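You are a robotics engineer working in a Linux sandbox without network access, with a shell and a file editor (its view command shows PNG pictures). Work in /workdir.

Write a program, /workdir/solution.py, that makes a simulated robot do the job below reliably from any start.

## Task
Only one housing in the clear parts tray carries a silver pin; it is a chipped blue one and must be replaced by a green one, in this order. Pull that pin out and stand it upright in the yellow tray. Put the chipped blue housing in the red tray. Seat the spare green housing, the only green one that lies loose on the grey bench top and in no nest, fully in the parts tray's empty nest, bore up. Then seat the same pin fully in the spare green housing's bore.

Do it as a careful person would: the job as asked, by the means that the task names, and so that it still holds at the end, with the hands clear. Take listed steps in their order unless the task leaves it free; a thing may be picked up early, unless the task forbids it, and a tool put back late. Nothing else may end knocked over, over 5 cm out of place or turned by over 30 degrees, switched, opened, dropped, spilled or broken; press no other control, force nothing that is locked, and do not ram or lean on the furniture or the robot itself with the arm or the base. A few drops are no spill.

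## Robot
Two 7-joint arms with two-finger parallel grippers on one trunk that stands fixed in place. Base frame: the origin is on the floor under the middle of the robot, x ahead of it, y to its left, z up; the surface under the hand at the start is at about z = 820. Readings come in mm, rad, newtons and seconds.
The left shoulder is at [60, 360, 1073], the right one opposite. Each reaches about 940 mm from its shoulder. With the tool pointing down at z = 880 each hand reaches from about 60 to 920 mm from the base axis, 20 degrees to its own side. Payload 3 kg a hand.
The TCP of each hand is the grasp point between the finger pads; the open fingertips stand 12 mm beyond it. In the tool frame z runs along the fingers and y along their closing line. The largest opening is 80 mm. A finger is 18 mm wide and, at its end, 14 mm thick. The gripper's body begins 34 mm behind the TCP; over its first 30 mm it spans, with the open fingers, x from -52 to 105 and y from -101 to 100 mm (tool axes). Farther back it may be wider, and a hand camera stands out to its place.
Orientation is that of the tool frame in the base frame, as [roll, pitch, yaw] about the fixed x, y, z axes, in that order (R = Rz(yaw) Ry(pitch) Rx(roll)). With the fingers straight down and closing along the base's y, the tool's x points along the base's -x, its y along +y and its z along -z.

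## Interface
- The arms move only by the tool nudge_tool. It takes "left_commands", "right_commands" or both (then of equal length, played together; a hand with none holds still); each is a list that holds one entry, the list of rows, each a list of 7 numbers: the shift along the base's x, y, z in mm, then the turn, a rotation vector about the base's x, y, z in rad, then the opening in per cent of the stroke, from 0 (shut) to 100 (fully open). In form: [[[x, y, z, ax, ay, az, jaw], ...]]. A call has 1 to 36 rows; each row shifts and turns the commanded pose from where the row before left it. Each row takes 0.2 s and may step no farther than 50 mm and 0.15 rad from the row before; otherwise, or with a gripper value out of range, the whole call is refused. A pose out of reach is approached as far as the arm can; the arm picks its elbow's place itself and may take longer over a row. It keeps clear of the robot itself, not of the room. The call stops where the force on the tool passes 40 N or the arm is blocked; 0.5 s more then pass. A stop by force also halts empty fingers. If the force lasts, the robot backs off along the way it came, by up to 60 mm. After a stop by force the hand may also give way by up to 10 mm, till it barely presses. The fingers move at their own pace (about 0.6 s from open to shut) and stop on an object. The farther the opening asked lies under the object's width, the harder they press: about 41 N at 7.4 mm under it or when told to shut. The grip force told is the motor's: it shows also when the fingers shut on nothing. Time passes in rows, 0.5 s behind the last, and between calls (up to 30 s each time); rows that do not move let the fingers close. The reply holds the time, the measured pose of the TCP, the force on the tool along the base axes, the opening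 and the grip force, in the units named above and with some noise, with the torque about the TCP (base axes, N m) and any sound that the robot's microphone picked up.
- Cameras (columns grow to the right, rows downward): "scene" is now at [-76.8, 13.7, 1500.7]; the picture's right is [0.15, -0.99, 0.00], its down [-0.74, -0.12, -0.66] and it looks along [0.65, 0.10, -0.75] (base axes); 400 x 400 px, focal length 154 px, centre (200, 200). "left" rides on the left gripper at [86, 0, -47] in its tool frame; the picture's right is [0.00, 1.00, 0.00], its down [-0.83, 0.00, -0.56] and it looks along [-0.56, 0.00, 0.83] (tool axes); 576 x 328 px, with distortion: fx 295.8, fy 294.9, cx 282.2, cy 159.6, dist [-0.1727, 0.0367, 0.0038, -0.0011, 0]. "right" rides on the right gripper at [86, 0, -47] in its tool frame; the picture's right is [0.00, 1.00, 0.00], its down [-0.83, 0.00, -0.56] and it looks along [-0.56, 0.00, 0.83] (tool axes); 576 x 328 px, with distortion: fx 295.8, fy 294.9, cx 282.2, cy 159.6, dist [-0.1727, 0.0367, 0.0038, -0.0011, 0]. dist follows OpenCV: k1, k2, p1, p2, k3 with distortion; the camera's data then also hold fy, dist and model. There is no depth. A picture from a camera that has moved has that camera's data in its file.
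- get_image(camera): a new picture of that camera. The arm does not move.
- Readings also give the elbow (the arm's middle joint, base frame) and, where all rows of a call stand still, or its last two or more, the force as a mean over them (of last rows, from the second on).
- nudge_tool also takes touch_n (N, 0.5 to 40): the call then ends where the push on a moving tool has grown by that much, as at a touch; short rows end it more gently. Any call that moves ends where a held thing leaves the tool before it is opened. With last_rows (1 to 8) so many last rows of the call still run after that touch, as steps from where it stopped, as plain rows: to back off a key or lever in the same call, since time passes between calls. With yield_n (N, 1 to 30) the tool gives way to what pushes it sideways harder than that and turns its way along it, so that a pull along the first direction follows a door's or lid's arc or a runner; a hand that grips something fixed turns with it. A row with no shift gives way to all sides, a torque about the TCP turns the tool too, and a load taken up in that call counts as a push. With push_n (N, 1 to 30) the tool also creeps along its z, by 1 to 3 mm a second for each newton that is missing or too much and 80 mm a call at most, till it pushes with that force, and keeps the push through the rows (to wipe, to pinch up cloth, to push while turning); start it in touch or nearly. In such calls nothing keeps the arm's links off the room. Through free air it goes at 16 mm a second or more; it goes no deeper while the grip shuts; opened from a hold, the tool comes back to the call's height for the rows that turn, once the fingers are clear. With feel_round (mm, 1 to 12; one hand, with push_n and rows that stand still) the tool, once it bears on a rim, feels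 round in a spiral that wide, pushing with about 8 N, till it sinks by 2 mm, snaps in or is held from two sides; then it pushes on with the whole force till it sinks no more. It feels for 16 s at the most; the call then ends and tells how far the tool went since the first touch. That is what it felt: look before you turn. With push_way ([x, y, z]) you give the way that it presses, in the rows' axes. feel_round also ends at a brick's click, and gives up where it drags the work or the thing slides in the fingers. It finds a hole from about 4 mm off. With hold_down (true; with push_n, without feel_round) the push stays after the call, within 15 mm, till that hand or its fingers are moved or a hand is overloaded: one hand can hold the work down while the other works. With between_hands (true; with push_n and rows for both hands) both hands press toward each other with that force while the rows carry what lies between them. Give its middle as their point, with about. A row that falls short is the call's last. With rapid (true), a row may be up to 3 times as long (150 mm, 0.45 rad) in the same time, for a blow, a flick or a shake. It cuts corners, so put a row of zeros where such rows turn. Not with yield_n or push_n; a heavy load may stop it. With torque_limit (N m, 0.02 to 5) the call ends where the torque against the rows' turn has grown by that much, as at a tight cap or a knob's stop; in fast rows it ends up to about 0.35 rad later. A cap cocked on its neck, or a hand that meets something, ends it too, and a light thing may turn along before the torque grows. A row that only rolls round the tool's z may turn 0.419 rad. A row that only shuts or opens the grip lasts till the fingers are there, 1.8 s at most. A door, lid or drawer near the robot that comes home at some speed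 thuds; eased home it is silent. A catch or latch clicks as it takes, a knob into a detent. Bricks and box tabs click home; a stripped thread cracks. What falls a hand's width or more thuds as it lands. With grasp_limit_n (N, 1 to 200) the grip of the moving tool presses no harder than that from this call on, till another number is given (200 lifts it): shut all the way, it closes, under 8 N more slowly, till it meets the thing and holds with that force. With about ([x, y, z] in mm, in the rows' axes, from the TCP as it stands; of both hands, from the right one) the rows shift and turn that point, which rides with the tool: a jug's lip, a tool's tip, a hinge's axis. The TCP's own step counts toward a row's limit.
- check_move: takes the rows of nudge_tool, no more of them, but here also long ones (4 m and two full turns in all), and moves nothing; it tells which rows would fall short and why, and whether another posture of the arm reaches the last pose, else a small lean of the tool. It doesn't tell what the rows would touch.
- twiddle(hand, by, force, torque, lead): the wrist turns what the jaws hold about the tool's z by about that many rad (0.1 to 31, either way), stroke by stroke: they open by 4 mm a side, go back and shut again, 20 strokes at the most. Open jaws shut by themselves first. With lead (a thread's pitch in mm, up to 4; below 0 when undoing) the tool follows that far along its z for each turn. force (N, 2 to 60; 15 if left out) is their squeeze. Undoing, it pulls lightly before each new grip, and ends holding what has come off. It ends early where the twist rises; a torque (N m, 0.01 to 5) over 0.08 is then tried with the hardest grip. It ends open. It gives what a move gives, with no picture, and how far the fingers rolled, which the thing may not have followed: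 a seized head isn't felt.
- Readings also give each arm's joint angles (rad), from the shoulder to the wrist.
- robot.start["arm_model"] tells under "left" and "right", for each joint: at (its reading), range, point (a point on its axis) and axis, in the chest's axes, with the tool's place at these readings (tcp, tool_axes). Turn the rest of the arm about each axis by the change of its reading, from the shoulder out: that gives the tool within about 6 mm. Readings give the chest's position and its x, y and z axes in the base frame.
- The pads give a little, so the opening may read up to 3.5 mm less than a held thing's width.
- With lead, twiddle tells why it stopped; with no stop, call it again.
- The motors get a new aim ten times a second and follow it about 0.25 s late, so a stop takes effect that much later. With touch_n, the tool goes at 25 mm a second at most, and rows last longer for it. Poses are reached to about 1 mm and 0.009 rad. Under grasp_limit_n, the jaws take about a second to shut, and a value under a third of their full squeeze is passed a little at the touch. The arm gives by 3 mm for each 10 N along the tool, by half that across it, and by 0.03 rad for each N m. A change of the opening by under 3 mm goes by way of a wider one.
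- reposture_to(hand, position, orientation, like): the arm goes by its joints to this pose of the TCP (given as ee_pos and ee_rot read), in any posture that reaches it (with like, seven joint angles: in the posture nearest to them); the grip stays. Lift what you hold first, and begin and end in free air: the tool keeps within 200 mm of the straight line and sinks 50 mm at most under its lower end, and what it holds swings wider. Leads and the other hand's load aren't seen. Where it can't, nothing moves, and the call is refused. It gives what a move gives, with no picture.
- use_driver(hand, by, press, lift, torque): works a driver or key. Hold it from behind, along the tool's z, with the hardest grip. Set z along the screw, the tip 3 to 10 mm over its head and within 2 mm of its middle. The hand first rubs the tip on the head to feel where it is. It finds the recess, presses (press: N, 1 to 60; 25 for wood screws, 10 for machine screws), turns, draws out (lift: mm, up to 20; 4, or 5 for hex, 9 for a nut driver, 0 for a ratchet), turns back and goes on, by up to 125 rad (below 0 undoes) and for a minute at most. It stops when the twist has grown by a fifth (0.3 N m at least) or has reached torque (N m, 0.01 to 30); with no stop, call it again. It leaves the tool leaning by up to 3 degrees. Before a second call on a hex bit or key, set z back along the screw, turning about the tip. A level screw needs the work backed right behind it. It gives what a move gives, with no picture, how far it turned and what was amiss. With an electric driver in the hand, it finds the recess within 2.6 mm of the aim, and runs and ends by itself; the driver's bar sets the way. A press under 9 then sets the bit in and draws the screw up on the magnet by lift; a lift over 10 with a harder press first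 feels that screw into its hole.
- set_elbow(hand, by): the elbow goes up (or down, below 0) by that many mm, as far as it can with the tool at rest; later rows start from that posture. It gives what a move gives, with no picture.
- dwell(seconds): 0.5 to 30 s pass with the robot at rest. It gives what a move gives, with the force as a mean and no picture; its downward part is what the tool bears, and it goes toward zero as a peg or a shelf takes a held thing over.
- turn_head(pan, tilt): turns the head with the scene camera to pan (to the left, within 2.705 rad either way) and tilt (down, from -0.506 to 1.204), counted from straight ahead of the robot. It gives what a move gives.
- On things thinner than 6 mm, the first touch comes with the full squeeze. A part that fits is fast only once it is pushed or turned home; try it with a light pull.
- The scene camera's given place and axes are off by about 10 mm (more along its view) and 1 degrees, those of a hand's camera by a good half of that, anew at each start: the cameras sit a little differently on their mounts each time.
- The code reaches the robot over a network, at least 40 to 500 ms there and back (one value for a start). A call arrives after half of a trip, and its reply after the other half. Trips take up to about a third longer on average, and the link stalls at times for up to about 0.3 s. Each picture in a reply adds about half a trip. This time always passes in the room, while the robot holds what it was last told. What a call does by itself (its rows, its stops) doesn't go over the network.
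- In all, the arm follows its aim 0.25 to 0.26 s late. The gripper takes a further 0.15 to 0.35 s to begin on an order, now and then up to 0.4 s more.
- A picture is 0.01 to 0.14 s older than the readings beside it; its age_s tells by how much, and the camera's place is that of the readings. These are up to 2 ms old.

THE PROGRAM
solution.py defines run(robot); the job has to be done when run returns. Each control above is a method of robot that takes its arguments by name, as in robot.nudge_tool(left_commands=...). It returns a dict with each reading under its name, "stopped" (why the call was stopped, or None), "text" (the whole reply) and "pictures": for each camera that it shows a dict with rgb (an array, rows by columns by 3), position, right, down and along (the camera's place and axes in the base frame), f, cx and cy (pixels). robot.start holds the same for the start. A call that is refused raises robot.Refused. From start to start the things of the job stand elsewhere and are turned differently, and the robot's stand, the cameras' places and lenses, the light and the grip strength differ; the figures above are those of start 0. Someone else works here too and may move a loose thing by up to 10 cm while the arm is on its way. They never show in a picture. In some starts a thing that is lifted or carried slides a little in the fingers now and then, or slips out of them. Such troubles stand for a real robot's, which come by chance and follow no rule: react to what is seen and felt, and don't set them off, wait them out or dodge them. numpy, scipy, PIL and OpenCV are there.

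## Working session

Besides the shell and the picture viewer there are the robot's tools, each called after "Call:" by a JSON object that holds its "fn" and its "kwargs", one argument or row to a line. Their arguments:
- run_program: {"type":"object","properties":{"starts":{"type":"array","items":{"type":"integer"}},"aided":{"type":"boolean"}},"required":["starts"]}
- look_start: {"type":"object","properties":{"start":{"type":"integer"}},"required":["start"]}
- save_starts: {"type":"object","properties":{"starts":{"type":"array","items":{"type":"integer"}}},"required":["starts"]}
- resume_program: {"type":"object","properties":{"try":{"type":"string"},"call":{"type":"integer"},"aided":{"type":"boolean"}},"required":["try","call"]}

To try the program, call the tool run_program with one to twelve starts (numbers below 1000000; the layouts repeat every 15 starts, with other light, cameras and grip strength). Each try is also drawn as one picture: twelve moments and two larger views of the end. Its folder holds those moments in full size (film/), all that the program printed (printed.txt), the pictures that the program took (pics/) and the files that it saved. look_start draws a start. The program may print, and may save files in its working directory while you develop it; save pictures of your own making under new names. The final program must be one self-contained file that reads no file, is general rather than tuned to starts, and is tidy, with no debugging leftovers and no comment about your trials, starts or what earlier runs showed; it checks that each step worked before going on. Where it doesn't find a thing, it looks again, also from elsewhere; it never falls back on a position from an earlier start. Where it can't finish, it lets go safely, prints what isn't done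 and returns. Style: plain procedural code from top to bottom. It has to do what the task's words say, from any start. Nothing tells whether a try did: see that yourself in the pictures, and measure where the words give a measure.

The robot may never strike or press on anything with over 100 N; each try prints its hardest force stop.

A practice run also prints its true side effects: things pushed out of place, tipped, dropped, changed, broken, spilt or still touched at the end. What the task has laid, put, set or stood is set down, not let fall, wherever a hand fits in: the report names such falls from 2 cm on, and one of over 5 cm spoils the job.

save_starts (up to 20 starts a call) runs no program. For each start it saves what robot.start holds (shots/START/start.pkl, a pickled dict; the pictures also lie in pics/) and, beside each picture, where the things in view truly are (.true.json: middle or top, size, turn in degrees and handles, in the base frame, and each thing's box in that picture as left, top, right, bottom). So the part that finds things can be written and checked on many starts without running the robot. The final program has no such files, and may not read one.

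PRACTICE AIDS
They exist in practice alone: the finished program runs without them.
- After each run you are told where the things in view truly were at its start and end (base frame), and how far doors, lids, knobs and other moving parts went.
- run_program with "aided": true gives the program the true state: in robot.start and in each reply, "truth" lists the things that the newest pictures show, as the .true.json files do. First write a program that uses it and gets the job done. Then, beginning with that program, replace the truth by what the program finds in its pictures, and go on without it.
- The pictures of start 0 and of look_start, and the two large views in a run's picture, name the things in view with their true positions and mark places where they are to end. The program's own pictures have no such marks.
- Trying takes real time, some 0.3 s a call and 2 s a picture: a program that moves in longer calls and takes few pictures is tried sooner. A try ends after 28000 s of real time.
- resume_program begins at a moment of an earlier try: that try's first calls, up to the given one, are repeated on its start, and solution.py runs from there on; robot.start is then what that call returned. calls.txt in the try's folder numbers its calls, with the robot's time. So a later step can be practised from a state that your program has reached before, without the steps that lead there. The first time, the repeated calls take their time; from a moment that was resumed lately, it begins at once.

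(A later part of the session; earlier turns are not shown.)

```bash
cd /workdir/dev; cat src/e1_find*
```

```text
# ---------------------------------------------------------------- finding things

ALL_YAWS = np.radians(np.arange(0, 180, 15))


def neighbours(spot, spots):
    return sum(20 < apart(spot, other) < 135 for other in spots)


def blue_candidates(scene):
    """Blue housings in the parts tray, those among green ones first."""
    middle = np.array([800.0, 0.0, BENCH_Z + NEST_ABOVE_BENCH + 10])
    greens, blues = colour_spots(scene, "green", middle, 540.0, 0.12), colour_spots(scene, "blue", middle, 540.0, 0.04)
    nested = [spot for spot in blues if neighbours(spot, greens + blues) > 1]
    return sorted(nested, key=lambda spot: neighbours(spot, blues) - neighbours(spot, greens))


def inspect(job, spot):
    """Look at a blue housing from close by. If it carries a pin, measure it, the pin and their nest."""
    use_hand(job, "left" if spot[1] > -20 else "right")
    job["station"], level = spot, BENCH_Z + NEST_ABOVE_BENCH
    heading = radial(job, spot)
    views = [look_down_on(job, at_height(spot, level) - 20 * outward(heading), heading, 180.0)]
    calibrate(views)
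    spots = colour_spots(views[0], "blue", spot, 110.0, 0.2)
    if not spots:
        return False
    place = at_height(min(spots, key=lambda other: apart(other, spot)), level)
    place = fit_standing(views, "seated pin", place, 16.0)[0][1]
    heading = radial(job, place)
    views.append(look_down_on(job, place, heading))
    travel(job, place + UP * 78, heading)
    views.append(look(job))
    greens = [fit_standing(views[:1], "green", at_height(other, level), 10.0, ALL_YAWS)
              for other in colour_spots(views[0], "green", place + UP * 10, 120.0)]
    level, _ = calibrate(views, [pose for pose, quality in greens if quality > 0.4])
    pin, pin_quality = fit_standing(views, "seated pin", at_height(place, level), 6.0)
    nest, nest_quality = fit_standing(views[1:], "nest", pin[1], 4.0, ALL_YAWS)
    if pin_quality < 0.65 or nest_quality < 0.45:
        return False
    job["nest"], job["station"] = nest, nest[1]
    job["pin"]["pose"], job["blue"]["pose"] = pin, nest
    return True


def find_pinned_housing(job):
    for hand in ("right", "left"):
        use_hand(job, hand)
    job["robot"].turn_head(pan=job["pan"], tilt=0.8)
    job["pan"] = 0.2 - job["pan"]
    job["scene"] = look_over_bench(job)
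    if not any(inspect(job, spot) for spot in blue_candidates(job["scene"])[:3]):
        raise RuntimeError("no blue housing with a pin in it was found")
    job["trays"] = {colour: tray_in_scene(job, colour) for colour in ("yellow", "red")}
    job["green"]["last_seen"] = next(iter(loose_in_scene(job, "green")), None)
    job["survey"] = survey(job)


def tray_in_scene(job, colour):
    return tray_in_views([job["scene"]], colour, np.array([480.0, 0.0, BENCH_Z]), 561.0)


def loose_in_scene(job, kind):
    """Where the head camera shows a housing's colour on the open bench."""
    nest = job["nest"][1]
    spots = colour_spots(job["scene"], kind, np.array([nest[0] - 500, 0.0, BENCH_Z + 10]), 420.0, 0.06)
    return [spot for spot in spots if OPEN_BENCH_X[0] < spot[0] < nest[0] - 170 and spot[1] < nest[1] + 380]


def measure_tray(job, colour, views):
    """Refine the tray's place by its rim, if that shows well enough."""
    middle, yaw = job["trays"][colour]
    (rot, place), quality = fit_standing(views, colour, at_height(middle, BENCH_Z), 18.0, yaw + span(0.09, 0.03))
    if quality > 0.5:
        job["trays"][colour] = place + UP * TRAY_FLOOR, yaw_of(rot)


def find_tray(job, colour):
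    """Bring the hand over the tray and return the middle of its floor."""
    tray = job["trays"][colour]
    for height in (105.0, 150.0, 150.0, 180.0, 150.0):
        if tray is None:
            job["scene"] = look_over_bench(job)
            tray = tray_in_scene(job, colour)
            continue
        aimed, heading = tray[0], tray_heading(job, tray)
        view = look_down_on(job, aimed, heading, height)
        tray = job["trays"][colour] = tray_in_views([view], colour, aimed, 240.0)
        if tray and apart(tray[0], aimed) < 45 and abs(tray_heading(job, tray) - heading) < 0.2:
            measure_tray(job, colour, [view])
            return job["trays"][colour][0]
    raise RuntimeError(f"the {colour} tray was not found")


def tray_heading(job, tray):
    """A heading at which the ends of the gripper's body stay over the tray, not over what stands beside it."""
    across = nearest_angle(tray[1] + np.pi / 2, radial(job, tray[0]) - 0.2, np.pi)
    return across + np.clip(radial(job, tray[0]) - across, -0.7, 0.7)


def in_nest(job, place):
    return apart(place, job["nest"][1]) < 8


def looks_like(job, part, place):
    in_bore = in_nest(job, place) and place[2] < job["nest"][1][2] + HEIGHT["green"] - 3
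    return "seated pin" if part["kind"] == "pin" and in_bore else part["kind"]


def guesses_for(job, kind, views, middle, reach):
    """Where within reach of the middle the views show something of the kind. A wide search leaves out fixed things."""
    floor = floor_at(job, plane(middle, reach + 36, 1.5 if kind == "pin" else 3.0))
    free = (np.abs(floor - middle)[..., :2] < reach).all(-1) & (floor[..., 0] > OPEN_BENCH_X[0])
    if reach > 30:
        half = {"green": NEST_HALF, "blue": None, "pin": (12.0, 12.0)}[kind]
        fixed = [job["nest"][1] + offset + rounded_box(half, 2.0, 0.0) for offset in OTHER_NESTS if half]
        free &= height_at(widened(height_map(furniture(job, KEEP_OFF) + fixed), 6.0), floor) == BENCH_Z
    if kind == "pin":
        on_a_housing = [] if on_open_bench(middle) else [18.0]
        return [guess for z in [0.0] + on_a_housing for guess in pin_guesses(views, floor + UP * z, free)]
    shown = np.mean([colour_at(view, kind, floor + UP * 12) > 0 for view in views], 0)
    return [(spot, HOUSING_ATTITUDES, 1.0) for spot in patches(shown * free, floor, 0.12)[:2]]


def runs_into_a_housing(job, kind, pose):
    """Whether a part in this pose would pass through one of the other housings."""
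    middle, lowest = middle_of(kind, pose), apply(pose, skin(kind))[:, 2].min()
    feet = [job[other]["pose"][1] for other in BOSS_RADIUS if other != kind and job[other]["pose"] is not None]
    in_bore = 5.0 if kind == "pin" and abs(pose[0][2, 2]) > 0.995 else 0.0
    return any(in_bore <= apart(middle, foot) < (27 if kind == "pin" else 18) and lowest < foot[2] + 14
               for foot in feet + list(job["nest"][1] + OTHER_NESTS))


def matches(job, part, views, middle, reach):
    """Poses in which the part fits the views while it rests on something, with their scores, best first."""
    kind, found = part["kind"], []
    near, around = [widened(obstacles(job, part), margin) for margin in (6.0, 30.0)]
    for spot, rots, likeness in guesses_for(job, kind, views, middle, reach):
        doubt = 0.9 ** sum(apart(spot, place) < 30 for place, _ in part["tried"])
        fits = fit_any_way_up(views, kind, spot, rots, np.clip(height_at(around, spot) - spot[2], 0, 35) + 30)
        for pose, quality in sorted(fits, key=lambda each: -each[1]):
            points = apply(pose, skin(kind))
            resting = points[:, 2].min() > spot[2] - 7 and clearance(near, points) < 6
            if resting and not runs_into_a_housing(job, kind, pose):
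                found.append((quality * likeness * doubt, pose))
                break
    return sorted(found, key=lambda each: -each[0])


def look_closely(job, part, place, reach=60.0):
    """The score and pose of the part if it lies within reach of the place, else a score of 0.

    A weak match gets a second pair of views, from another side.
    """
    views = []
    for turned in (0.0, 0.8):
        views += look_from_two_sides(job, floor_at(job, place), 125.0, turned)
        for colour, tray in job["trays"].items():
            if tray and apart(place, tray[0]) < 150:
                measure_tray(job, colour, views)
        found = next(iter(matches(job, part, views, place, reach)), (0.0, None))
        if not FAINT / 2 < found[0] < SURE:
            break
    return found if found[0] > FAINT else (0.0, None)


def follow_trays(job, views):
    """Measure the trays anew; a falling part may have knocked one aside."""
    for colour, tray in job["trays"].items():
        if tray:
            job["trays"][colour] = tray_in_views(views, colour, tray[0], 240.0) or tray
            measure_tray(job, colour, views)


def changes(job, place):
    """Spots that look different since the first survey, but for the housings. Strong ones near the place lead."""
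    views = survey(job)
    follow_trays(job, views)
    points = floor_at(job, plane(job["station"] * (1, 0.5, 1) - (330, 0, 0), 540.0, 2.0)) + UP * PIN_RADIUS
    changed, seen = np.sum([differs(*pair, points) for pair in zip(job["survey"], views)], 0)
    share = changed / np.maximum(seen, 1) * (points[..., 0] > OPEN_BENCH_X[0])
    for pose in (job[kind]["pose"] for kind in BOSS_RADIUS):
        if pose is not None:
            share *= np.linalg.norm((points - pose[1])[..., :2], axis=2) > 38
    share = cv2.GaussianBlur(np.float32(share), (0, 0), 7.0)
    spots = peaks(share, np.dstack([points, share]), 0.14, 42)
    return [spot[:3] for spot in sorted(spots, key=lambda spot: (80 + apart(spot, place)) / spot[3])]


def places_to_search(job, part):
    """First where a housing was last, then where the head camera shows its colour, then all over the bench."""
    last = job["nest"][1] if part["last_seen"] is None else part["last_seen"]
    yield last
    job["scene"] = look_over_bench(job)
    yield from loose_in_scene(job, part["kind"])[:2]
    sweep = [(-70, -60), (-280, -20), (-280, -240), (-500, -20), (-500, 220), (-500, -260)]
    yield from sorted((job["nest"][1] + (x, y, 0) for x, y in sweep), key=lambda place: apart(place, last))


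def housing_leads(job, part):
    """Where a housing may lie, and how far from there. A spare lost among its like is told by what has changed."""
    last = part["last_seen"]
    if part["kind"] == "green" and last is not None and not on_open_bench(last):
        yield from ((spot, 30.0) for spot in changes(job, last))
    for place in places_to_search(job, part):
        views = look_from_two_sides(job, floor_at(job, place), 200.0)
        found = matches(job, part, views, place, 225.0)
        yield from ((middle_of(part["kind"], pose), 60.0) for score, pose in found if score > DOUBTFUL)


def pin_leads(job):
    """The pin has no colour, and much looks a little like it; so it is sought where things have changed."""
    changed = changes(job, job["pin"]["last_seen"])
    return [(spot, 24.0) for spot in changed] + [(job["nest"][1], 30.0)] + [(spot, 60.0) for spot in changed[:8]]


def locate(job, part):
    """Search for a part that may lie any way up. A doubtful match counts only if no better one turns up."""
    best = (DOUBTFUL, None)
    for place, reach in pin_leads(job) if part["kind"] == "pin" else housing_leads(job, part):
        score, pose = look_closely(job, part, place, reach)
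        # A faint match counts for more right where something has changed.
        best = max(best, (score * (2.5 if reach < 30 else 1.0), pose), key=lambda each: each[0])
        if best[0] >= SURE:
            break
    if best[1] is None:
        raise RuntimeError(f"the {part['name']} was not found")
    note_pose(job, part, best[1])


def note_pose(job, part, pose):
    """Keep the pose of a part that was found lying about. One that is all but upright is taken to stand."""
    if pose is not None:
        part["last_seen"] = middle_of(part["kind"], pose)
        if part["kind"] == "pin" and pose[0][2, 2] < 0:
            pose = compose(pose, PIN_REVERSED)
        if tilt_of(pose[0]) < 0.09:
            foot, floor = pose[1], height_at(obstacles(job, part), pose[1])
            pose = turn(UP * yaw_of(pose[0])), at_height(foot, floor if abs(foot[2] - floor) < 3 else foot[2])
    part.update(pose=pose, astray=True)


def look_in_hand(job):
    """Measure how the held part sits in the fingers now, and return its pose in the base frame."""
    part, view = job["held"], look(job)
    kind, spread = looks_like(job, part, apply(view["tool"], part["grasp"][1])), [3, 1, 3, 0.015, 0.05, 0.05]
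    grasp, quality = fit_pose([view], kind, part["grasp"], spread, held=True)
    if quality < 0.75 and kind != "seated pin":
        rot, foot = part["grasp"]
        shifts = grid(span(15.0, 1.5), [0.0], span(15.0, 1.5))
        nods = [turn([0.0, angle, 0.0]) for angle in span(0.21, 0.07)]
        guesses = [(nod @ rot @ turn(UP * yaw), nod @ foot)
                   for nod in nods for yaw in ([0.0] if kind == "pin" else span(0.6, 0.1))]
        scores = np.array([shift_scores(view, kind, compose(view["tool"], guess), shifts @ view["tool"][0].T)
                           for guess in guesses])
        for g in np.argsort(-scores.max(1))[:3]:
            other = fit_pose([view], kind, (guesses[g][0], guesses[g][1] + shifts[scores[g].argmax()]), spread, True)
            if other[1] > quality + 0.03:
                grasp, quality = other
    if quality > 0.4:
        part["grasp"] = grasp
    return compose(view["tool"], part["grasp"])
```

```bash
cd /workdir/dev; cat src/e2_stray*
```

```text
# ---------------------------------------------------------------- parts that lie any way up

def holds(kind):
    """Where a part can be gripped: height on its axis, offset from it, width, and the axis across its flats, if any."""
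    if kind == "pin":
        return ([(z, 0, 2 * PIN_RADIUS, None) for z in (5, 14, 24, 34, 43)]
                + [(PIN_LENGTH / 2, offset, PIN_LENGTH, 2) for offset in (-5, 0, 5)])
    return ([(HEIGHT[kind] - down, 0, 2 * BOSS_RADIUS[kind], None) for down in (0, 4)]
            + [(FLANGE_TOP / 2, offset, 2 * FLANGE_HALF[axis], axis) for axis in (0, 1) for offset in (-7, 0, 7)])


def headings_at(job, place, step):
    """Headings all the way round, within the range of the wrist."""
    return radial(job, place) + SIDE[job["hand"]] * np.radians(np.arange(-50, 300, step))


def arm_has_room(job, place, rot):
    """Whether the wrist is within reach, and not so far round the post that the forearm would meet it."""
    wrist, nest = place - 190 * rot[:, 2], job["nest"][1]
    return np.linalg.norm(wrist - shoulder(job)) < 803 and (wrist[0] < nest[0] - 220 or wrist[1] < nest[1] + 135)


def short_of_upright(lean, height):
    """How far a lean lies beyond those at which the hand clears the bench, with the TCP at that height."""
    lean = nearest_angle(lean, 0.0)
    return abs(lean - np.clip(lean, -0.3, 0.65 + height / 70))


def opening_for(points, width, skew):
    """How far the fingers must open round a part's points in the tool's frame; None if they get no fair grip."""
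    between = points[np.abs(points[:, 0]) < 10.5]
    gripped, spread = [2 * np.abs(between[between[:, 2] < depth, 1]).max(initial=0) for depth in (8.5, 13)]
    fair = gripped > width - 3 and spread < (width + 22 * np.sin(skew)) / np.cos(skew) + 1.5
    return spread + 8 if fair and points[:, 2].min() > -32 else None


def possible_grasps(job, part):
    """Ways to take the part as it lies, whatever stands round it. The cost favours those that can stand it up."""
    kind, pose, found = part["kind"], part["pose"], []
    points, axis = apply(pose, skin(kind)), pose[0][:, 2]
    headings, level_axis = headings_at(job, pose[1], 5), pose[0][:, np.abs(pose[0][2]).argmin()]
    headings += nearest_angle(np.arctan2(level_axis[1], level_axis[0]) - headings[0], 0.0, np.radians(5))
    for heading, (z, offset, width, flats) in product(headings, holds(kind)):
        across = np.abs(outward(heading + np.pi / 2) @ pose[0]).clip(0, 1)
        skew = np.arcsin(across[2]) if flats is None else np.arccos(across[flats])
        tipped = np.arctan2(axis @ outward(heading), axis[2])
        leans = (-0.45, -0.35, -0.17, 0, 0.17, 0.35, 0.43, LEAN, 0.7) if skew < 0.45 else ()
        for lean, lift in product(leans, (2, 4.5, 8) if flats is None else (2, 5, 9, 13, 17)):
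            rot, place = hand_rot(heading, lean), apply(pose, UP * z) + UP * lift + offset * outward(heading)
            opening = opening_for((points - place) @ rot, width, skew)
            if opening is None:
                continue
            short = [short_of_upright(lean + tipped, z)]
            short += [short_of_upright(lean + tipped + np.pi, PIN_LENGTH - z)] if kind == "pin" else []
            cost = 4 * skew + lift / 12 + abs(offset) / 20 + 0.1 * abs(lean - 0.2) + abs(z - HEIGHT[kind] / 2) / 200
            cost += 1.2 if flats == 2 else 3 * min(*short, 0.3) + 0.2 * min(short)
            # An upturned housing is first laid on the long edge of its flange, by a grasp that leans back.
            cost += 0.8 * (kind != "pin" and axis[2] < -0.7 and (flats != 0 or lean > -0.1))
            cost += 0.05 * abs(heading - radial(job, place))
            cost += sum(apart(place, old) < 12 and abs(heading - turned) < 0.3 for old, turned in part["tried"])
            found.append({"cost": cost, "at": (place, heading, lean), "rot": rot, "width": width, "opening": opening,
                          "reverse": np.argmin(short) == 1, "points": apply((rot, place), gripper(opening))})
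    return found


def shut_on(job, part, pose, least, most):
    """Shut the fingers on the part, and check the width between them."""
    opening = arm(job)["jaw"] * 0.8
    set_jaw(job, 0)
    part.update(pose=None, last_seen=middle_of(part["kind"], pose))
    if not least < reading(job, "gripper_width") < most:
        set_jaw(job, opening)
        raise RuntimeError(f"the fingers did not shut on the {part['name']}")
    rot, foot = compose(invert(hand_pose(job)[:2]), pose)
    centred = foot - (0, middle_of(part["kind"], (rot, foot))[1], 0)
    part.update(grasp=(rot, centred), width=reading(job, "gripper_width"), tried=[])
    job["held"] = part


def lift_off(job):
    move(job, hand_pose(job)[1] + UP * 30, step=8.0)


def draw_from_under_rims(job):
    """Shift the held part a little, if it lies so close to a tray that it would catch the rim on its way up."""
    part, tool = job["held"], hand_pose(job)[:2]
    points = apply(tool, np.vstack([gripper(part["width"]), apply(part["grasp"], skin(part["kind"]))])) + UP * 6
    wide = widened(obstacles(job, part), 6.0)
    shifts = [length * outward(way) for length in (0, 5, 10) for way in np.radians(np.arange(0, 360, 30))]
    shift = min(shifts, key=lambda each: np.sum(points[:, 2] < height_at(wide, points + each)))
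    if shift.any() and on_open_bench(tool[1]):
        move(job, tool[1] + shift + UP * 1.5, step=3.0)


def take_as_it_lies(job, part):
    """Take the part with the best grasp that there is room for. If there is none, draw it into the open."""
    heights, grasps, pose = obstacles(job, part), possible_grasps(job, part), part["pose"]
    points = np.array([grasp["points"] for grasp in grasps]).reshape(len(grasps), len(gripper(0.0)), 3)
    tight, wide = widened(heights, 2.0), widened(heights, 6.0)
    ways = np.array([grasp["rot"][:, 2] for grasp in grasps]).reshape(-1, 1, 3)
    fits = np.all([clearance(tight, points - back * ways) > 1.5 for back in (0, 10, 20, 35)], 0)
    costs = np.array([grasp["cost"] for grasp in grasps]) + 0.7 * (clearance(wide, points) < 1.5)
    usable = [grasps[g] for g in np.argsort(costs)
              if fits[g] and costs[g] < 4.8 and arm_has_room(job, grasps[g]["at"][0], grasps[g]["rot"])]
    part.update(pose=None, astray=True)
    for grasp in usable[:60:2]:
        place, heading, lean = grasp["at"]
        above = place - 55 * grasp["rot"][:, 2]
        if in_reach(job, route(job, above, heading, lean) + [grasp["at"]]):
            break
    else:
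        return draw_into_the_open(job, part, pose, heights, points)
    part["tried"].append((place, heading))
    wider = [opening for opening in grasp["opening"] + np.array([6, 12, 18])
             if clearance(wide, apply((grasp["rot"], place), gripper(opening))) > 1.5]
    arm(job)["jaw"] = min(max([grasp["opening"]] + wider) / 0.8, 100.0)
    travel(job, above, heading, lean)
    settle(job, place - 40 * grasp["rot"][:, 2], heading, lean, 1.0)
    if move(job, place, heading, lean, step=4.0, touch_n=4) and hand_pose(job)[1][2] > place[2] + 3:
        move(job, above, heading, lean)
        raise RuntimeError(f"the hand met something on its way down to the {part['name']}")
    shut_on(job, part, compose(pose, PIN_REVERSED) if grasp["reverse"] else pose, grasp["width"] - 5, grasp["opening"])
    draw_from_under_rims(job)
    lift_off(job)


def way_into_the_open(part, pose, heights, grasp_points):
    """The easiest shift after which one of the grasps has room. A pin slides far along its axis but rolls little."""
    points, wide = apply(pose, skin(part["kind"])), widened(heights, 2.0)
    axis = unit(pose[0][:, 2] * (1, 1, 0))

    def rolling(shift):
        return (shift - axis * (shift @ axis)) * (part["kind"] == "pin")

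    def buried(shift):
        return np.mean(points[:, 2] < height_at(heights, points + shift) - 3)

    shifts = [length * outward(way + np.arctan2(axis[1], axis[0]))
              for length in (12, 24, 36, 55, 90, 130) for way in np.radians(np.arange(0, 360, 22.5))]
    for shift in sorted(shifts, key=lambda each: np.linalg.norm(each) + 2 * np.linalg.norm(rolling(each))):
        if max(buried(shift * share) for share in (0.25, 0.5, 0.75, 1)) < buried(0 * shift) + 0.02:
            if (clearance(wide, grasp_points + shift) > 1.5).any():
                roll = rolling(shift)
                return shift - roll + 5 * unit(shift - roll) + unit(roll) * min(2 * np.linalg.norm(roll), 18)
    raise RuntimeError(f"there is no room to take the {part['name']}")


def draw_into_the_open(job, part, pose, heights, grasp_points):
    """Press lightly on the part with the shut fingers, and draw it away from what is in the way."""
    stroke = way_into_the_open(part, pose, heights, grasp_points)
    points, middle = apply(pose, skin(part["kind"])), middle_of(part["kind"], pose)
    top = at_height(middle, points[np.linalg.norm((points - middle)[:, :2], axis=1) < 21, 2].max())
    wide, options = widened(heights, 2.0), []
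    for heading, lean, ahead in grid(headings_at(job, top, 15), [0.0, 0.25, LEAN], [0, 3, 6, 9]):
        rot = hand_rot(heading, lean)
        place = top + ahead * unit(stroke) - rot @ (-9 * (lean > 0), 0, 12)
        path = np.vstack([apply((rot, place + share * stroke), gripper(0.0)) for share in (0, 0.5, 1)])
        if clearance(wide, path) > 1.5 and arm_has_room(job, place, rot):
            options.append((ahead / 10 + lean + 0.1 * abs(heading - radial(job, top)), (place, heading, lean)))
    for _, (place, heading, lean) in sorted(options, key=lambda option: option[0])[:30]:
        if in_reach(job, route(job, place, heading, lean)):
            break
    else:
        raise RuntimeError(f"the {part['name']} is out of reach")
    arm(job)["jaw"] = 0.0
    travel(job, place + UP * 20, heading, lean)
    if move(job, place - UP * 8, heading, lean, step=3.0, touch_n=3):
        rows = rows_to(job, [(hand_pose(job)[1] + stroke, heading, lean)], 3.0)
        play(job, rows, push_n=4, push_way=[0, 0, -1])
    move(job, hand_pose(job)[1] + UP * 30, heading, lean, step=10.0)
    note_pose(job, part, look_closely(job, part, middle + stroke / 2)[1])


def resting_lean(job):
    """The lean that stands the held part up, or else lets it lie still, and how far it then reaches below the TCP."""
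    kind, grasp = job["held"]["kind"], job["held"]["grasp"]
    points, hand, options = apply(grasp, skin(kind)), gripper(reading(job, "gripper_width")), []
    on_short_edge = kind != "pin" and abs(grasp[0][1, 0]) < 0.9
    for lean in np.arange(-0.45, 1.33, 0.02):
        rot = hand_rot(0.0, lean)
        tilt, depth = tilt_of(rot @ grasp[0]), -(points @ rot[2]).min()
        lying = min(abs(tilt - ON_ITS_SIDE[kind]) + on_short_edge, np.pi - tilt + 0.22)
        cost = (tilt - 1 if tilt < TOPPLES_AT[kind] else lying) + 0.05 * abs(lean)
        options.append((cost + max(0.0, 3 - depth - (hand @ rot[2]).min()) / 4, lean, depth))
    return min(options)[1:]


def free_spots(job, lean, depth):
    """Spots on the front of the bench, best first, each with a heading at which the hand has room there."""
    part, side, (_, here, old_heading, _) = job["held"], SIDE[job["hand"]], hand_pose(job)
    heights, options = obstacles(job, part), []
    room = MAP_CELL * cv2.distanceTransform(np.uint8(heights == BENCH_Z), cv2.DIST_L2, 5)
    wide, hand, (x, y, _) = widened(heights, 20.0), gripper(80.0), job["station"]
    spots = grid(x + np.arange(-560, -439, 20), side * np.arange(-260, 161, 20), [BENCH_Z])
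    for spot, turned in product(spots[spots[:, 1] < y + 230], (-0.3, 0.4, 1.0, 1.4, 1.9, 2.7, 3.5)):
        heading = radial(job, spot) + side * turned
        cost = 0.4 * max(abs(apart(spot, shoulder(job)) - 560) - 80, 0) + 0.1 * apart(spot, here)
        cost += 25 * abs(lean * (turned - 1.4)) + 5 * abs(heading - old_heading) - min(height_at(room, spot), 100)
        cost += 100 * any(apart(spot, place) < 120 for place, _ in part["tried"])
        if clearance(wide, apply((hand_rot(heading, lean), spot + UP * depth), hand)) > -4:
            options.append((cost, spot, heading))
    return [option[1:] for option in sorted(options, key=lambda option: option[0])]


def go_over_free_spot(job):
    """Take the held part to a free spot where the arm can set it down. Returns the spot and the heading."""
    (lean, depth), refused = resting_lean(job), []
    for spot, heading in free_spots(job, lean, depth):
        if len(refused) < 25 and all(apart(spot, old) > 70 or abs(heading - way) > 0.3 for old, way in refused):
            waypoints = route(job, spot + UP * 85, hand_pose(job)[2], 0.0) + [(spot + UP * 85, heading, 0.0)]
            if in_reach(job, waypoints + [(spot + UP * (depth + above), heading, lean) for above in (50, -5)]):
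                follow(job, waypoints)
                return spot, heading
            refused.append((spot, heading))
    unwind(job)
    raise RuntimeError("the arm reaches no free spot on the bench")


def set_on_bench(job):
    """Set the held part down on a free spot, upright if the grasp allows, else so that the next grasp does."""
    part = job["held"]
    spot, heading = go_over_free_spot(job)
    for above in (50, 42):
        look_in_hand(job)
        lean, depth = resting_lean(job)
        move(job, spot + UP * (depth + above), heading, lean, step=20.0)
    for force in (3, 7):
        touched = move(job, spot + UP * (depth - 18), heading, lean, step=3.0, touch_n=force)
        if touched and hand_pose(job)[1][2] < spot[2] + depth + 10:
            break
    else:
        part["tried"].append((spot, heading))
        move(job, spot + UP * (depth + 70), heading, lean, step=12.0)
        raise RuntimeError(f"the {part['name']} did not come down onto the bench")
    job["held"], part["last_seen"], part["tried"] = None, spot, []
    set_jaw(job, reading(job, "gripper_width") + 22)
    move(job, hand_pose(job)[1] + UP * 70, heading, lean, step=12.0)
    note_pose(job, part, look_closely(job, part, spot)[1])
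```

```bash
cd /workdir/dev; cat lg.sh debug_tail.py; ls /workdir; ls /workdir/tries | tail -20; cat t_slide2.py
```

```text
#!/bin/sh
# lg.sh run from_call to_call [width]
awk -v a="$2" -v b="$3" '/^#/{n=substr($1,2)+0} n>=a&&n<=b' /workdir/runs/$1/log.txt | sed -E 's/ q \[[^]]*\]//; s/miss \[[^]]*\] //; s/ [a-z_>]*>([a-z_]+) / \1 /; s/ +/ /g; s/; the commanded.*//; s/\.0\b//g' | cut -c1-${4:-150}


# ---- dev only
import pickle as _pk, sys as _sys, traceback as _tb, builtins as _bi
np.set_printoptions(precision=1, suppress=True, linewidth=200)
_LOG = open('log.txt', 'w', buffering=1)
_S = {'n': 0, 'call': 0, 'truth': None, 'clock': 0}
def _log(*a): _LOG.write(' '.join(map(str, a)) + '\n')
def print(*a): _log('PRINT', *a); _bi.print('%.0f' % _S['clock'], *a)
def _who():
    return '>'.join(f.name for f in _tb.extract_stack()[:-2] if f.name in globals() and not f.name.startswith('_') and f.name not in ('run', 'attempt', 'play', 'look', 'put_in_tray', 'travel', 'move', 'pick', 'look_from_above', 'look_from_two_sides'))[-44:]
def _things():
    return ' '.join('%s%s y%s t%s' % (t['name'][:5], [round(x) for x in t['centre']], t['yaw'], t['tilt']) for t in _S['truth'] or [] if t['name'][:5] in ('short', 'chipp', 'spare'))
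class _Robot:
    def __init__(s, r): s.r = r; s.start = r.start; s.Refused = r.Refused
    def __getattr__(s, name):
        def call(**kw):
            _S['call'] += 1
            r = getattr(s.r, name)(**kw); job = _S.get('job')
            if r.get('truth'): _S['truth'] = r['truth']
            _S['clock'] = r.get('clock', _S['clock'])
            if name == 'get_image':
                _S['n'] += 1; h = job['hand']
                _pk.dump(dict(pictures=r['pictures'], truth=r.get('truth'), last={k: v for k, v in job['reply'].items() if k not in ('pictures', 'truth', 'arm_model')}, mount=job['arms'][h]['mount'].copy(), camera_at=job['arms'][h]['camera_at'], nest=job['nest'], trays=dict(job.get('trays', {})), who=_who()), open('p%03d.pkl' % _S['n'], 'wb'))
                _log('#%d   PIC %d' % (_S['call'], _S['n']), _who(), _things() if r.get('truth') else '')
            elif name == 'nudge_tool':
                h = job['hand']; rows = np.array(kw[h + '_commands'][0]); e = r[h + '_ee_rot']
                _log('#%d %.1f' % (_S['call'], r['clock']), _who(), h[0], len(rows), np.array(r[h + '_ee_pos']), 'miss', np.array(r[h + '_ee_pos']) - job['reply'][h + '_ee_pos'] - rows[:, :3].sum(0), 'h%.1f l%.1f' % (np.degrees(e[2]), -np.degrees(e[1])), 'F', r[h + '_contact_force'], 'w', r[h + '_gripper_width'], 'q', np.array(r[h + '_joint angles']), (r['stopped'] or '')[:110].replace('the force on the tool changed by as much as was asked', 'TOUCH')[15:60], [l for l in r['text'].split('\n') if not l.startswith(('left', 'right', 'chest', 'head', 'clock', 'stop'))] or '')
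            else:
                _log('#%d' % _S['call'], name, r['text'][:160] if name == 'check_move' else '')
            return r
        return call
def _wrap(name):
    f = globals()[name]
    def g(*a, **k):
        r = f(*a, **k)
        if name == 'fit_pose' and 'reaches' in k: pass
        elif name == 'fit_pose':
            p = compose(a[0][0]['tool'], r[0]) if k.get('held') or len(a) > 4 else r[0]
            _log('        fit', a[1], 'x%d' % len(a[0]), p[1], 'yaw %.1f tilt %.1f q %.2f' % (np.degrees(yaw_of(p[0])), np.degrees(tilt_of(p[0])), r[1]), r[0][1] if k.get('held') else '')
        elif name == 'matches': _log('        matches', a[1]['kind'], ['%.2f %s t%.0f' % (q, middle_of(a[1]['kind'], p), np.degrees(tilt_of(p[0]))) for q, p in r[:3]])
        elif name in ('resting_lean', 'changes', 'way_into_the_open', 'grasp_heading'): _log('       ', name, r)
        elif name == 'calibrate': _log('        cal z %.1f q %.2f' % r, a[0][0]['mount'][:3], a[0][0]['mount'][3:] * 1e3)
        else: _log('       ', name, [x for x in a if isinstance(x, str)], str(r).replace('array', '')[:300])
        return r
    globals()[name] = g
for _n in ('fit_pose', 'calibrate', 'tray_in_views', 'blue_candidates', 'matches', 'resting_lean', 'changes', 'way_into_the_open', 'grasp_heading'): _wrap(_n)
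_attempt = attempt
def attempt(job, *a):
    _S['job'] = job
    return _attempt(job, *a)
_run = run
def run(robot):
    try: _run(_Robot(robot))
    except Exception as e: _log(_tb.format_exc()); _bi.print('CRASH', repr(e)[:150])
dev
pics
runs
shots
solution.py
start0
import glob,re,numpy as np
from scipy.spatial.transform import Rotation
import pickle
from multiprocessing import Pool
def one(d):
    L=open(d+'/log.txt').read().split('\n');out=[];harness=False;last=None
    for i,l in enumerate(L):
        if l.startswith('DROP'): harness=True
        if 'slipped' in l: harness=False
        m=re.search(r'PIC (\d+) (\S+)',l)
        if not m or 'look_in_hand' not in m.group(2) or 'lower' not in m.group(2) : continue
        r=pickle.load(open(d+'/p%03d.pkl'%int(m.group(1)),'rb'))
        if not r.get('truth'): return []
        h=list(r['pictures'])[0];R=Rotation.from_euler('xyz',r['last'][h+'_ee_rot']).as_matrix();p=np.array(r['last'][h+'_ee_pos'])
        w=r['last'][h+'_gripper_width'];nm,nom={0:('short',16),1:('chipp',11.5),2:('spare',11.5)}[0 if w<30 else 1 if w<37.5 else 2]
        t=[t for t in r['truth'] if t['name'].startswith(nm)]
        if not t: continue
        c=(np.array(t[0]['centre'])-p)@R-nom*np.array([-np.sin(.506),0,np.cos(.506)])
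        f=re.search(r'fit (\w+|seated pin) x1 \[([^\]]*)\]',L[i+1]) 
        if np.linalg.norm(c)>4 and (last is None or np.linalg.norm(c-last)>2.5): out.append('%s %s %s %s tilt %s %s'%(d.split('/')[-1],m.group(1),nm,c.round(1),t[0]['tilt'],'HARNESS' if harness else ''))
        last=c
    return out
if __name__=='__main__':
    with Pool(4) as p:
        for o in p.imap(one,[d for d in sorted(glob.glob('/workdir/runs/0[123]*')) if glob.glob(d+'/p001.pkl')]):
            for s in o[:6]: print(s)ls: cannot access '/workdir/tries': No such file or directory
```

```bash
cd /workdir/dev; ls -d /workdir/runs/03[0-9]*; d=$(basename /workdir/runs/035*80*); echo $d; grep -n "DROP\|PRINT" /workdir/runs/$d/log.txt | head -30 | cut -c1-160
```

```text
/workdir/runs/030_start124
/workdir/runs/030_start125
/workdir/runs/030_start126
/workdir/runs/030_start127
/workdir/runs/030_start128
/workdir/runs/030_start129
/workdir/runs/030_start130
/workdir/runs/030_start131
/workdir/runs/030_start132
/workdir/runs/030_start133
/workdir/runs/030_start134
/workdir/runs/030_start135
/workdir/runs/031_start135
/workdir/runs/032_start135
/workdir/runs/033_start135
/workdir/runs/034_start135
/workdir/runs/035_start80
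/workdir/runs/035_start81
/workdir/runs/035_start82
/workdir/runs/035_start84
/workdir/runs/035_start90
/workdir/runs/035_start93
035_start80
48:DROP pin
51:PRINT standing the pin in the yellow tray: harness: did not drop
96:PRINT standing the pin in the yellow tray: the pin does not go all the way down
103:PRINT standing the pin in the yellow tray: stopped in row 3 (left hand): the force on the tool passed its limit at 40 N (the readings are from after the sto
110:PRINT standing the pin in the yellow tray: stopped in row 3 (left hand): the force on the tool passed its limit at 40 N (the readings are from after the sto
143:PRINT standing the pin in the yellow tray: stopped in row 1 (left hand): the force on the tool passed its limit at 40 N (the readings are from after the sto
150:PRINT standing the pin in the yellow tray: stopped in row 3 (left hand): the force on the tool passed its limit at 40 N (the readings are from after the sto
170:PRINT standing the pin in the yellow tray: stopped in row 1 (left hand): the force on the tool passed its limit at 40 N (the readings are from after the sto
203:PRINT standing the pin in the yellow tray: stopped in row 1 (left hand): the force on the tool passed its limit at 40 N (the readings are from after the sto
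210:PRINT standing the pin in the yellow tray: stopped in row 3 (left hand): the force on the tool passed its limit at 40 N (the readings are from after the sto
243:PRINT standing the pin in the yellow tray: stopped in row 1 (left hand): the force on the tool passed its limit at 40 N (the readings are from after the sto
288:PRINT standing the pin in the yellow tray: the pin does not go all the way down
295:PRINT standing the pin in the yellow tray: stopped in row 3 (left hand): the force on the tool passed its limit at 40 N (the readings are from after the sto
302:PRINT standing the pin in the yellow tray: stopped in row 3 (left hand): the force on the tool passed its limit at 40 N (the readings are from after the sto
309:PRINT standing the pin in the yellow tray: stopped in row 3 (left hand): the force on the tool passed its limit at 40 N (the readings are from after the sto
339:PRINT clearing the hands: the arm reaches no free spot on the bench
343:PRINT Not done: standing the pin in the yellow tray; putting the chipped housing in the red tray; seating the spare housing in the nest; seating the pin in 
```

```bash
cd /workdir/dev; sed -n 40,112p /workdir/runs/035_start80/log.txt | sed -E 's/ q \[[^]]*\]//; s/miss \[[^]]*\] //; s/ +/ /g' | cut -c1-170; sed -n 325,345p /workdir/runs/035_start80/log.txt | sed -E 's/ q \[[^]]*\]//; s/miss \[[^]]*\] //; s/ +/ /g' | cut -c1-170; cat h_pin.py; cat mont.py
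```

```text
#25 53.3 tand_pin_in_yellow_tray>take_standing>settle l 1 [870.7 128.9 953.3] h-15.6 l29.3 F [0.4, 0.3, -0.5] w 37.6 
#26 54.7 stand_pin_in_yellow_tray>take_standing l 4 [870.6 128.3 934.6] h-15.9 l29.2 F [0.2, -0.4, -0.6] w 37.6 
#27 PIC 12 _pin_in_yellow_tray>take_standing>look_again short[871, 129, 911] y-90.0 t0 chipp[871, 129, 898] y-90.0 t0 spare[438, -27, 830] y84.0 t0
 fit seated pin x1 [870.9 130.5 887.2] yaw -37.9 tilt 0.0 q 0.62 
#28 55.9 tand_pin_in_yellow_tray>take_standing>settle l 1 [870.5 129.7 932.8] h-16.3 l28.7 F [0.3, 0.7, 0.5] w 37.6 
#29 57.1 stand_pin_in_yellow_tray>take_standing l 3 [870.4 129.6 927.4] h-15.5 l28.8 F [0.4, 0.0, -1.4] w 37.6 
#30 58.6 in_yellow_tray>take_standing>shut_on>set_jaw l 2 [870.4 129.6 927.4] h-15.5 l28.8 F [0.1, 0.5, 0.3] w 24.2 
#31 60.0 nd_pin_in_yellow_tray>take_standing>lift_off l 4 [871.1 129.4 956.8] h-15.5 l28.8 F [0.6, 0.2, 0.8] w 24.2 
DROP pin
#32 64.5 nd_pin_in_yellow_tray>find_tray>look_down_on l 19 [532.3 70.7 909.2] h-15.8 l28.9 F [0.0, 0.1, 0.3] w 36.4 
#33 66.3 nd_pin_in_yellow_tray>find_tray>look_down_on l 4 [532.4 70.8 909. ] h-15.8 l28.8 F [-0.3, 0.7, -1.0] w 23.5 
PRINT standing the pin in the yellow tray: harness: did not drop
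#34 73.2 in_yellow_tray>find_tray>look_down_on>follow l 19 [370.3 229.4 929.7] h-22.7 l29.2 F [0.0, 0.3, -1.2] w 23.5 
#35 PIC 13 nd_pin_in_yellow_tray>find_tray>look_down_on short[381, 226, 900] y-61.0 t3 chipp[871, 129, 898] y-90.0 t0 spare[438, -27, 830] y84.0 t0 hold [395, 208, 837] y
 tray_in_views ['yellow'] (([396., 210., 824.]), np.float64(0.7853981633974483))
 fit yellow x1 [395.5 209.2 819.6] yaw 46.4 tilt 0.0 q 0.80 
#36 76.7 stand_pin_in_yellow_tray>follow l 10 [392.9 209.4 924. ] h-22.5 l28.7 F [0.4, 0.3, -0.1] w 23.5 
#37 78.0 stand_pin_in_yellow_tray>lower l 3 [396.4 208.1 879.1] h-22.8 l29.0 F [-0.3, 1.7, -1.4] w 23.5 
#38 PIC 14 stand_pin_in_yellow_tray>lower>look_in_hand short[406, 204, 851] y-61.0 t3 chipp[871, 129, 898] y-90.0 t0 spare[438, -27, 830] y84.0 t0 hold [395, 208, 837] y-
 fit pin x1 [401.1 207. 858.5] yaw -46.7 tilt 5.3 q 0.69 [-6.4 -0.4 21.5]
 fit pin x1 [404.4 205.1 869.6] yaw -43.9 tilt 4.6 q 0.65 
 fit pin x1 [404.3 205.3 868.7] yaw -44.9 tilt 3.5 q 0.57 
 fit pin x1 [403.8 205.5 866.2] yaw -44.4 tilt 1.2 q 0.65 
#39 80.0 stand_pin_in_yellow_tray>lower>press_down l 16 [394.6 207.2 877.7] h-22.7 l29.0 F [-0.6, 0.9, -0.6] w 23.5 3 (left hand): TOUCH; the commanded pose now 
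#40 PIC 15 stand_pin_in_yellow_tray>lower>look_in_hand short[404, 204, 848] y-61.0 t2 chipp[871, 129, 898] y-90.0 t0 spare[438, -27, 830] y84.0 t0 hold [395, 208, 837] y-
 fit pin x1 [402.8 205. 866.2] yaw -46.8 tilt 4.2 q 0.58 [ 1.5 -0.2 14.4]
 fit pin x1 [403.3 204.6 869.9] yaw -47.5 tilt 17.9 q 0.56 
 fit pin x1 [403.4 204.6 869.1] yaw -44.5 tilt 8.0 q 0.61 
 fit pin x1 [403.2 204.8 867.5] yaw -45.7 tilt 5.0 q 0.63 
#41 82.1 stand_pin_in_yellow_tray>lower l 2 [395. 206.8 888.1] h-22.4 l28.7 F [0.7, -0.1, -0.4] w 23.5 
#42 83.4 stand_pin_in_yellow_tray>lower l 3 [389.4 209. 852.5] h-22.9 l34.8 F [4.0, -3.1, 22.2] w 24.0 
#43 PIC 16 stand_pin_in_yellow_tray>lower>look_in_hand short[401, 204, 848] y-66.0 t1 chipp[871, 129, 898] y-90.0 t0 spare[438, -27, 830] y84.0 t0 hold [395, 208, 837] y-
 fit pin x1 [402.4 205.1 841.5] yaw -45.9 tilt 6.0 q 0.32 [ 4.5 -0.1 17. ]
 fit pin x1 [398.7 206.9 858.4] yaw -46.7 tilt 12.3 q 0.37 
 fit pin x1 [398.4 207. 858.4] yaw -46.6 tilt 9.1 q 0.37 
 fit pin x1 [398.2 207. 861.1] yaw -46.0 tilt 3.4 q 0.37 
#44 85.1 stand_pin_in_yellow_tray>lower>press_down l 10 [388.9 209.4 851.9] h-22.9 l34.7 F [-0.7, -0.5, -1.0] w 23.7 2 (left hand): TOUCH; the commanded pose now 
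#45 PIC 17 stand_pin_in_yellow_tray>lower>look_in_hand short[401, 204, 848] y-66.0 t0 chipp[871, 129, 898] y-90.0 t0 spare[438, -27, 830] y84.0 t0 hold [395, 208, 837] y-
 fit pin x1 [402. 205.5 842.9] yaw -46.0 tilt 4.8 q 0.34 [ 5.5 -0.1 15.4]
 fit pin x1 [398.3 207.3 857.3] yaw -47.0 tilt 12.4 q 0.40 
 fit pin x1 [398.4 207.1 858.5] yaw -46.3 tilt 9.7 q 0.40 
 fit pin x1 [398.4 207.1 859.4] yaw -46.2 tilt 6.7 q 0.40 
#46 86.8 stand_pin_in_yellow_tray>lower l 2 [389.8 209.9 862.1] h-22.8 l34.7 F [-0.3, 1.1, -0.7] w 23.7 
#47 87.9 stand_pin_in_yellow_tray>lower l 2 [386.3 209.3 844.9] h-22.8 l23.1 F [1.6, -1.6, 24.8] w 23.9 
#48 PIC 18 stand_pin_in_yellow_tray>lower>look_in_hand short[398, 204, 848] y-66.0 t0 chipp[871, 129, 898] y-90.0 t0 spare[438, -27, 830] y84.0 t0 hold [395, 208, 837] y-
 fit pin x1 [396.3 206.7 847.9] yaw -46.5 tilt 1.3 q 0.00 [10.3 -0.3 1.3]
 fit pin x1 [385. 210.5 847.3] yaw -47.0 tilt 16.5 q 0.23 
 fit pin x1 [390.1 209.8 857. ] yaw -46.8 tilt 4.9 q 0.27 
 fit pin x1 [385.5 210.3 848.4] yaw -46.7 tilt 15.2 q 0.27 
#49 89.9 stand_pin_in_yellow_tray>lower>press_down l 12 [385.2 210.5 839.5] h-22.5 l22.7 F [-0.6, -0.2, -1.1] w 23.5 3 (left hand): TOUCH; the commanded pose now 
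#50 PIC 19 stand_pin_in_yellow_tray>lower>look_in_hand short[397, 205, 849] y-66.0 t0 chipp[871, 129, 898] y-90.0 t0 spare[438, -27, 830] y84.0 t0 hold [394, 209, 837] y-
 fit pin x1 [394.9 207.8 843.3] yaw -46.4 tilt 1.0 q 0.00 [10.3 -0.3 1.3]
 fit pin x1 [382.5 212.9 851.6] yaw -46.0 tilt 4.3 q 0.27 
 fit pin x1 [382.9 212.9 851. ] yaw -46.1 tilt 8.3 q 0.27 
 fit pin x1 [380.8 213.4 847.5] yaw -46.1 tilt 11.9 q 0.27 
#51 91.6 stand_pin_in_yellow_tray>lower l 2 [385. 211.4 850.3] h-22.7 l22.3 F [-0.5, 0.1, -0.9] w 23.5 
PRINT standing the pin in the yellow tray: the pin does not go all the way down
#52 93.4 in_yellow_tray>find_tray>look_down_on>follow l 11 [377.9 214.9 890.4] h-23.3 l23.2 F [0.7, -0.4, -0.7] w 23.5 
#53 PIC 20 nd_pin_in_yellow_tray>find_tray>look_down_on short[390, 210, 900] y-67.0 t1 chipp[871, 129, 898] y-90.0 t0 spare[438, -27, 830] y84.0 t0 hold [394, 209, 837] y
 tray_in_views ['yellow'] (([395.5, 209.2, 824. ]), np.float64(0.7853981633974483))
 fit yellow x1 [394.1 210. 820. ] yaw 46.2 tilt 0.0 q 0.83 
#54 96.8 stand_pin_in_yellow_tray>follow l 9 [383.2 212.1 880.7] h-22.9 l23.2 F [-0.4, 0.8, -1.0] w 23.5 
#55 98.3 stand_pin_in_yellow_tray>lower l 3 [383.1 209.9 838.9] h-23.3 l22.1 F [-1.0, 0.2, 1.6] w 23.5 3 (left hand): the force on the tool passed i 
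PRINT standing the pin in the yellow tray: stopped in row 3 (left hand): the force on the tool passed its limit at 40 N (the readings are from after the stop); the comman
#56 100.2 in_yellow_tray>find_tray>look_down_on>follow l 11 [377.7 214. 890.3] h-23.3 l23.5 F [0.0, 0.2, -1.1] w 23.5 
#57 PIC 21 nd_pin_in_yellow_tray>find_tray>look_down_on short[390, 209, 900] y-67.0 t1 chipp[871, 129, 898] y-90.0 t0 spare[438, -27, 830] y84.0 t0 hold [394, 209, 837] y
 tray_in_views ['yellow'] (([394.1, 210. , 824. ]), np.float64(0.7853981633974483))
 fit yellow x1 [394.3 209.6 820. ] yaw 46.3 tilt 0.0 q 0.84 
#58 103.5 stand_pin_in_yellow_tray>follow l 9 [381.3 213.4 880.8] h-23.0 l22.9 F [-0.3, -0.7, 0.0] w 23.5 
#59 105.2 stand_pin_in_yellow_tray>lower l 3 [384.9 211.9 838.8] h-23.5 l22.5 F [0.7, -0.6, 2.6] w 23.5 3 (left hand): the force on the tool passed i 
PRINT standing the pin in the yellow tray: stopped in row 3 (left hand): the force on the tool passed its limit at 40 N (the readings are from after the stop); the comman
#60 106.8 in_yellow_tray>find_tray>look_down_on>follow l 11 [383.8 213.3 885. ] h-23.6 l22.6 F [0.7, 0.6, -0.4] w 23.5 
#61 PIC 22 nd_pin_in_yellow_tray>find_tray>look_down_on short[396, 208, 894] y-67.0 t0 chipp[871, 129, 898] y-90.0 t0 spare[438, -27, 830] y84.0 t0 hold [394, 209, 837] y
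#163 check_move left hand would fall short: row 2, 3, 4, 5, 6, 7, 8, 9, 10, 11, 12, 13 (row 2: joint 5, 6 at its end (1 is at the shoulder); short by 10.0 mm and 0.035 ra
#164 check_move left hand would fall short: row 2, 3, 4, 5, 6, 7, 8, 9, 10, 11 (row 2: joint 5, 6 at its end (1 is at the shoulder); short by 22.0 mm and 0.035 rad; anoth
#165 check_move left hand would fall short: row 3, 4, 5, 6, 7, 8, 9, 10 (row 3: joint 5, 6 at its end (1 is at the shoulder); short by 104.0 mm and 0.105 rad; another pos
#166 check_move left hand would fall short: row 2, 3, 4, 5, 6, 7, 8, 9, 10, 11 (row 2: joint 5, 6 at its end (1 is at the shoulder); short by 12.0 mm and 0.035 rad; anoth
#167 check_move left hand would fall short: row 2, 3, 4, 5, 6, 7, 8, 9, 10, 11, 12, 13 (row 2: joint 5, 6 at its end (1 is at the shoulder); short by 12.0 mm and 0.035 ra
#168 check_move left hand would fall short: row 2, 3, 4, 5, 6, 7, 8, 9, 10, 11, 12, 13, 14 (row 2: joint 5, 6 at its end (1 is at the shoulder); short by 47.0 mm and 0.07
#169 check_move left hand would fall short: row 2, 3, 4, 5, 6, 7, 8, 9, 10 (row 2: joint 5, 6 at its end (1 is at the shoulder); short by 31.0 mm and 0.07 rad; another po
#170 check_move left hand would fall short: row 2, 3, 4, 5, 6, 7, 8, 9, 10, 11, 12, 13, 14 (row 2: joint 5, 6 at its end (1 is at the shoulder); short by 23.0 mm and 0.03
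#171 check_move left hand would fall short: row 3, 4, 5, 6, 7, 8, 9, 10, 11, 12 (row 3: joint 5, 6 at its end (1 is at the shoulder); short by 110.0 mm and 0.105 rad; ano
#172 check_move left hand would fall short: row 3, 4, 5, 6, 7, 8, 9, 10 (row 3: joint 5, 6 at its end (1 is at the shoulder); short by 104.0 mm and 0.105 rad; another pos
#173 check_move left hand would fall short: row 2, 3, 4, 5, 6, 7, 8, 9, 10, 11, 12, 13, 14, 15, 16 (row 2: joint 5, 6 at its end (1 is at the shoulder); short by 10.0 mm 
#174 224.8 set_on_bench>go_over_free_spot>unwind>follow l 17 [509. 69.8 974.4] h0.1 l29.1 F [-0.3, -0.2, -0.1] w 23.5 
#175 set_elbow 
#176 reposture_to 
PRINT clearing the hands: the arm reaches no free spot on the bench
#177 233.6 lower_held_part_here l 31 [509. 69.8 866.9] h0.1 l29.1 F [-0.4, 0.4, -0.5] w 23.5 23 (left hand): TOUCH; the commanded pose now 
#178 235.0 lower_held_part_here>set_jaw l 2 [509. 69.7 867. ] h0.1 l29.1 F [0.0, 0.0, -0.5] w 39.5 
#179 239.5 park>follow l 19 [ 400.4 537.4 1130.9] h59.9 l-0.1 F [0.3, -0.4, 0.5] w 39.5 
PRINT Not done: standing the pin in the yellow tray; putting the chipped housing in the red tray; seating the spare housing in the nest; seating the pin in the spare hous

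# ---- dev harness: let go of the part somewhere on each main carry
_travel = travel
_DROPS = {}
MOST_TROUBLES, MOST_ALIKE = 14, 7
def travel(job, place, heading, lean=LEAN):
    step = job['todo'][0][0] if job['todo'] else ''
    if not _DROPS:
        _DROPS['rng'] = np.random.default_rng(int(abs(job['robot'].start['left_ee_pos'][0] * 1000)))
    if job['held'] and not job['held']['astray'] and step not in _DROPS and job['held']['kind'] in _KINDS and apart(place, hand_pose(job)[1]) > 120:
        _DROPS[step] = 1
        rows = rows_to(job, kept_low(job, route(job, place, heading, lean)), 30.0, 0.13)
        path = np.cumsum(np.linalg.norm(np.array(rows)[:, :2], axis=1) + 3)
        k = int(np.searchsorted(path, _DROPS['rng'].uniform(0, path[-1])))
        rows = [list(r) for r in rows[:k + 2]] + still(job, 1)
        for r in rows[k:]: r[6] = (GRIP_WIDTH[job['held']['kind']] + 12) / 0.8
        _log('DROP', job['held']['kind'])
        for first in range(0, len(rows), 36):
            job['reply'] = job['robot'].nudge_tool(**{job['hand'] + '_commands': [rows[first:first + 36]]})
            arm(job)["heading"] += sum(row[5] for row in rows[first:first + 36]) / 2
            arm(job)["heading"] = hand_pose(job)[2]
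        play(job, still(job, 4))
        raise RuntimeError('harness: did not drop')
    return _travel(job, place, heading, lean)
_locate = locate
def locate(job, part):
    try: return _locate(job, part)
    except RuntimeError as e:
        if 'not found' in str(e): raise KeyError('harness: give up, ' + str(e))
        raise
_KINDS = ('pin',)
def _things():
    return ' '.join('%s%s y%s t%s' % (t['name'][:5], [round(x) for x in t['centre']], t['yaw'], t['tilt']) for t in _S['truth'] or [] if 'centre' in t and t['name'][:5] in ('short', 'chipp', 'spare', 'hold '))
import sys,pickle,cv2,numpy as np
def load(f):
    if f.endswith('.pkl'):
        d=pickle.load(open(f,'rb'));return list(d['pictures'].values())[0]['rgb'][...,::-1]
    return cv2.imread(f)
cols=int(sys.argv[1]);sc=float(sys.argv[2]);fs=sys.argv[3:]
ims=[cv2.resize(load(f),None,fx=sc,fy=sc,interpolation=cv2.INTER_CUBIC if sc>1 else cv2.INTER_AREA) for f in fs]
H=max(i.shape[0] for i in ims);W=max(i.shape[1] for i in ims)
rows=(len(ims)+cols-1)//cols;M=np.zeros((rows*H,cols*W,3),np.uint8)
for k,i in enumerate(ims):
    i=i.copy();cv2.putText(i,'/'.join(fs[k].split('/')[-3:]).replace('/pics','').replace('runs/',''),(3,14),0,.45,(0,255,255),1)
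    M[k//cols*H:k//cols*H+i.shape[0],k%cols*W:k%cols*W+i.shape[1]]=i
cv2.imwrite('/tmp/a.png',M)
```

```bash
cd /workdir/runs/035_start80; python3 /workdir/dev/mont.py 2 1.2 p013.pkl p014.pkl p015.pkl ../035_start81/p012.pkl
```

```text
(no output)
```

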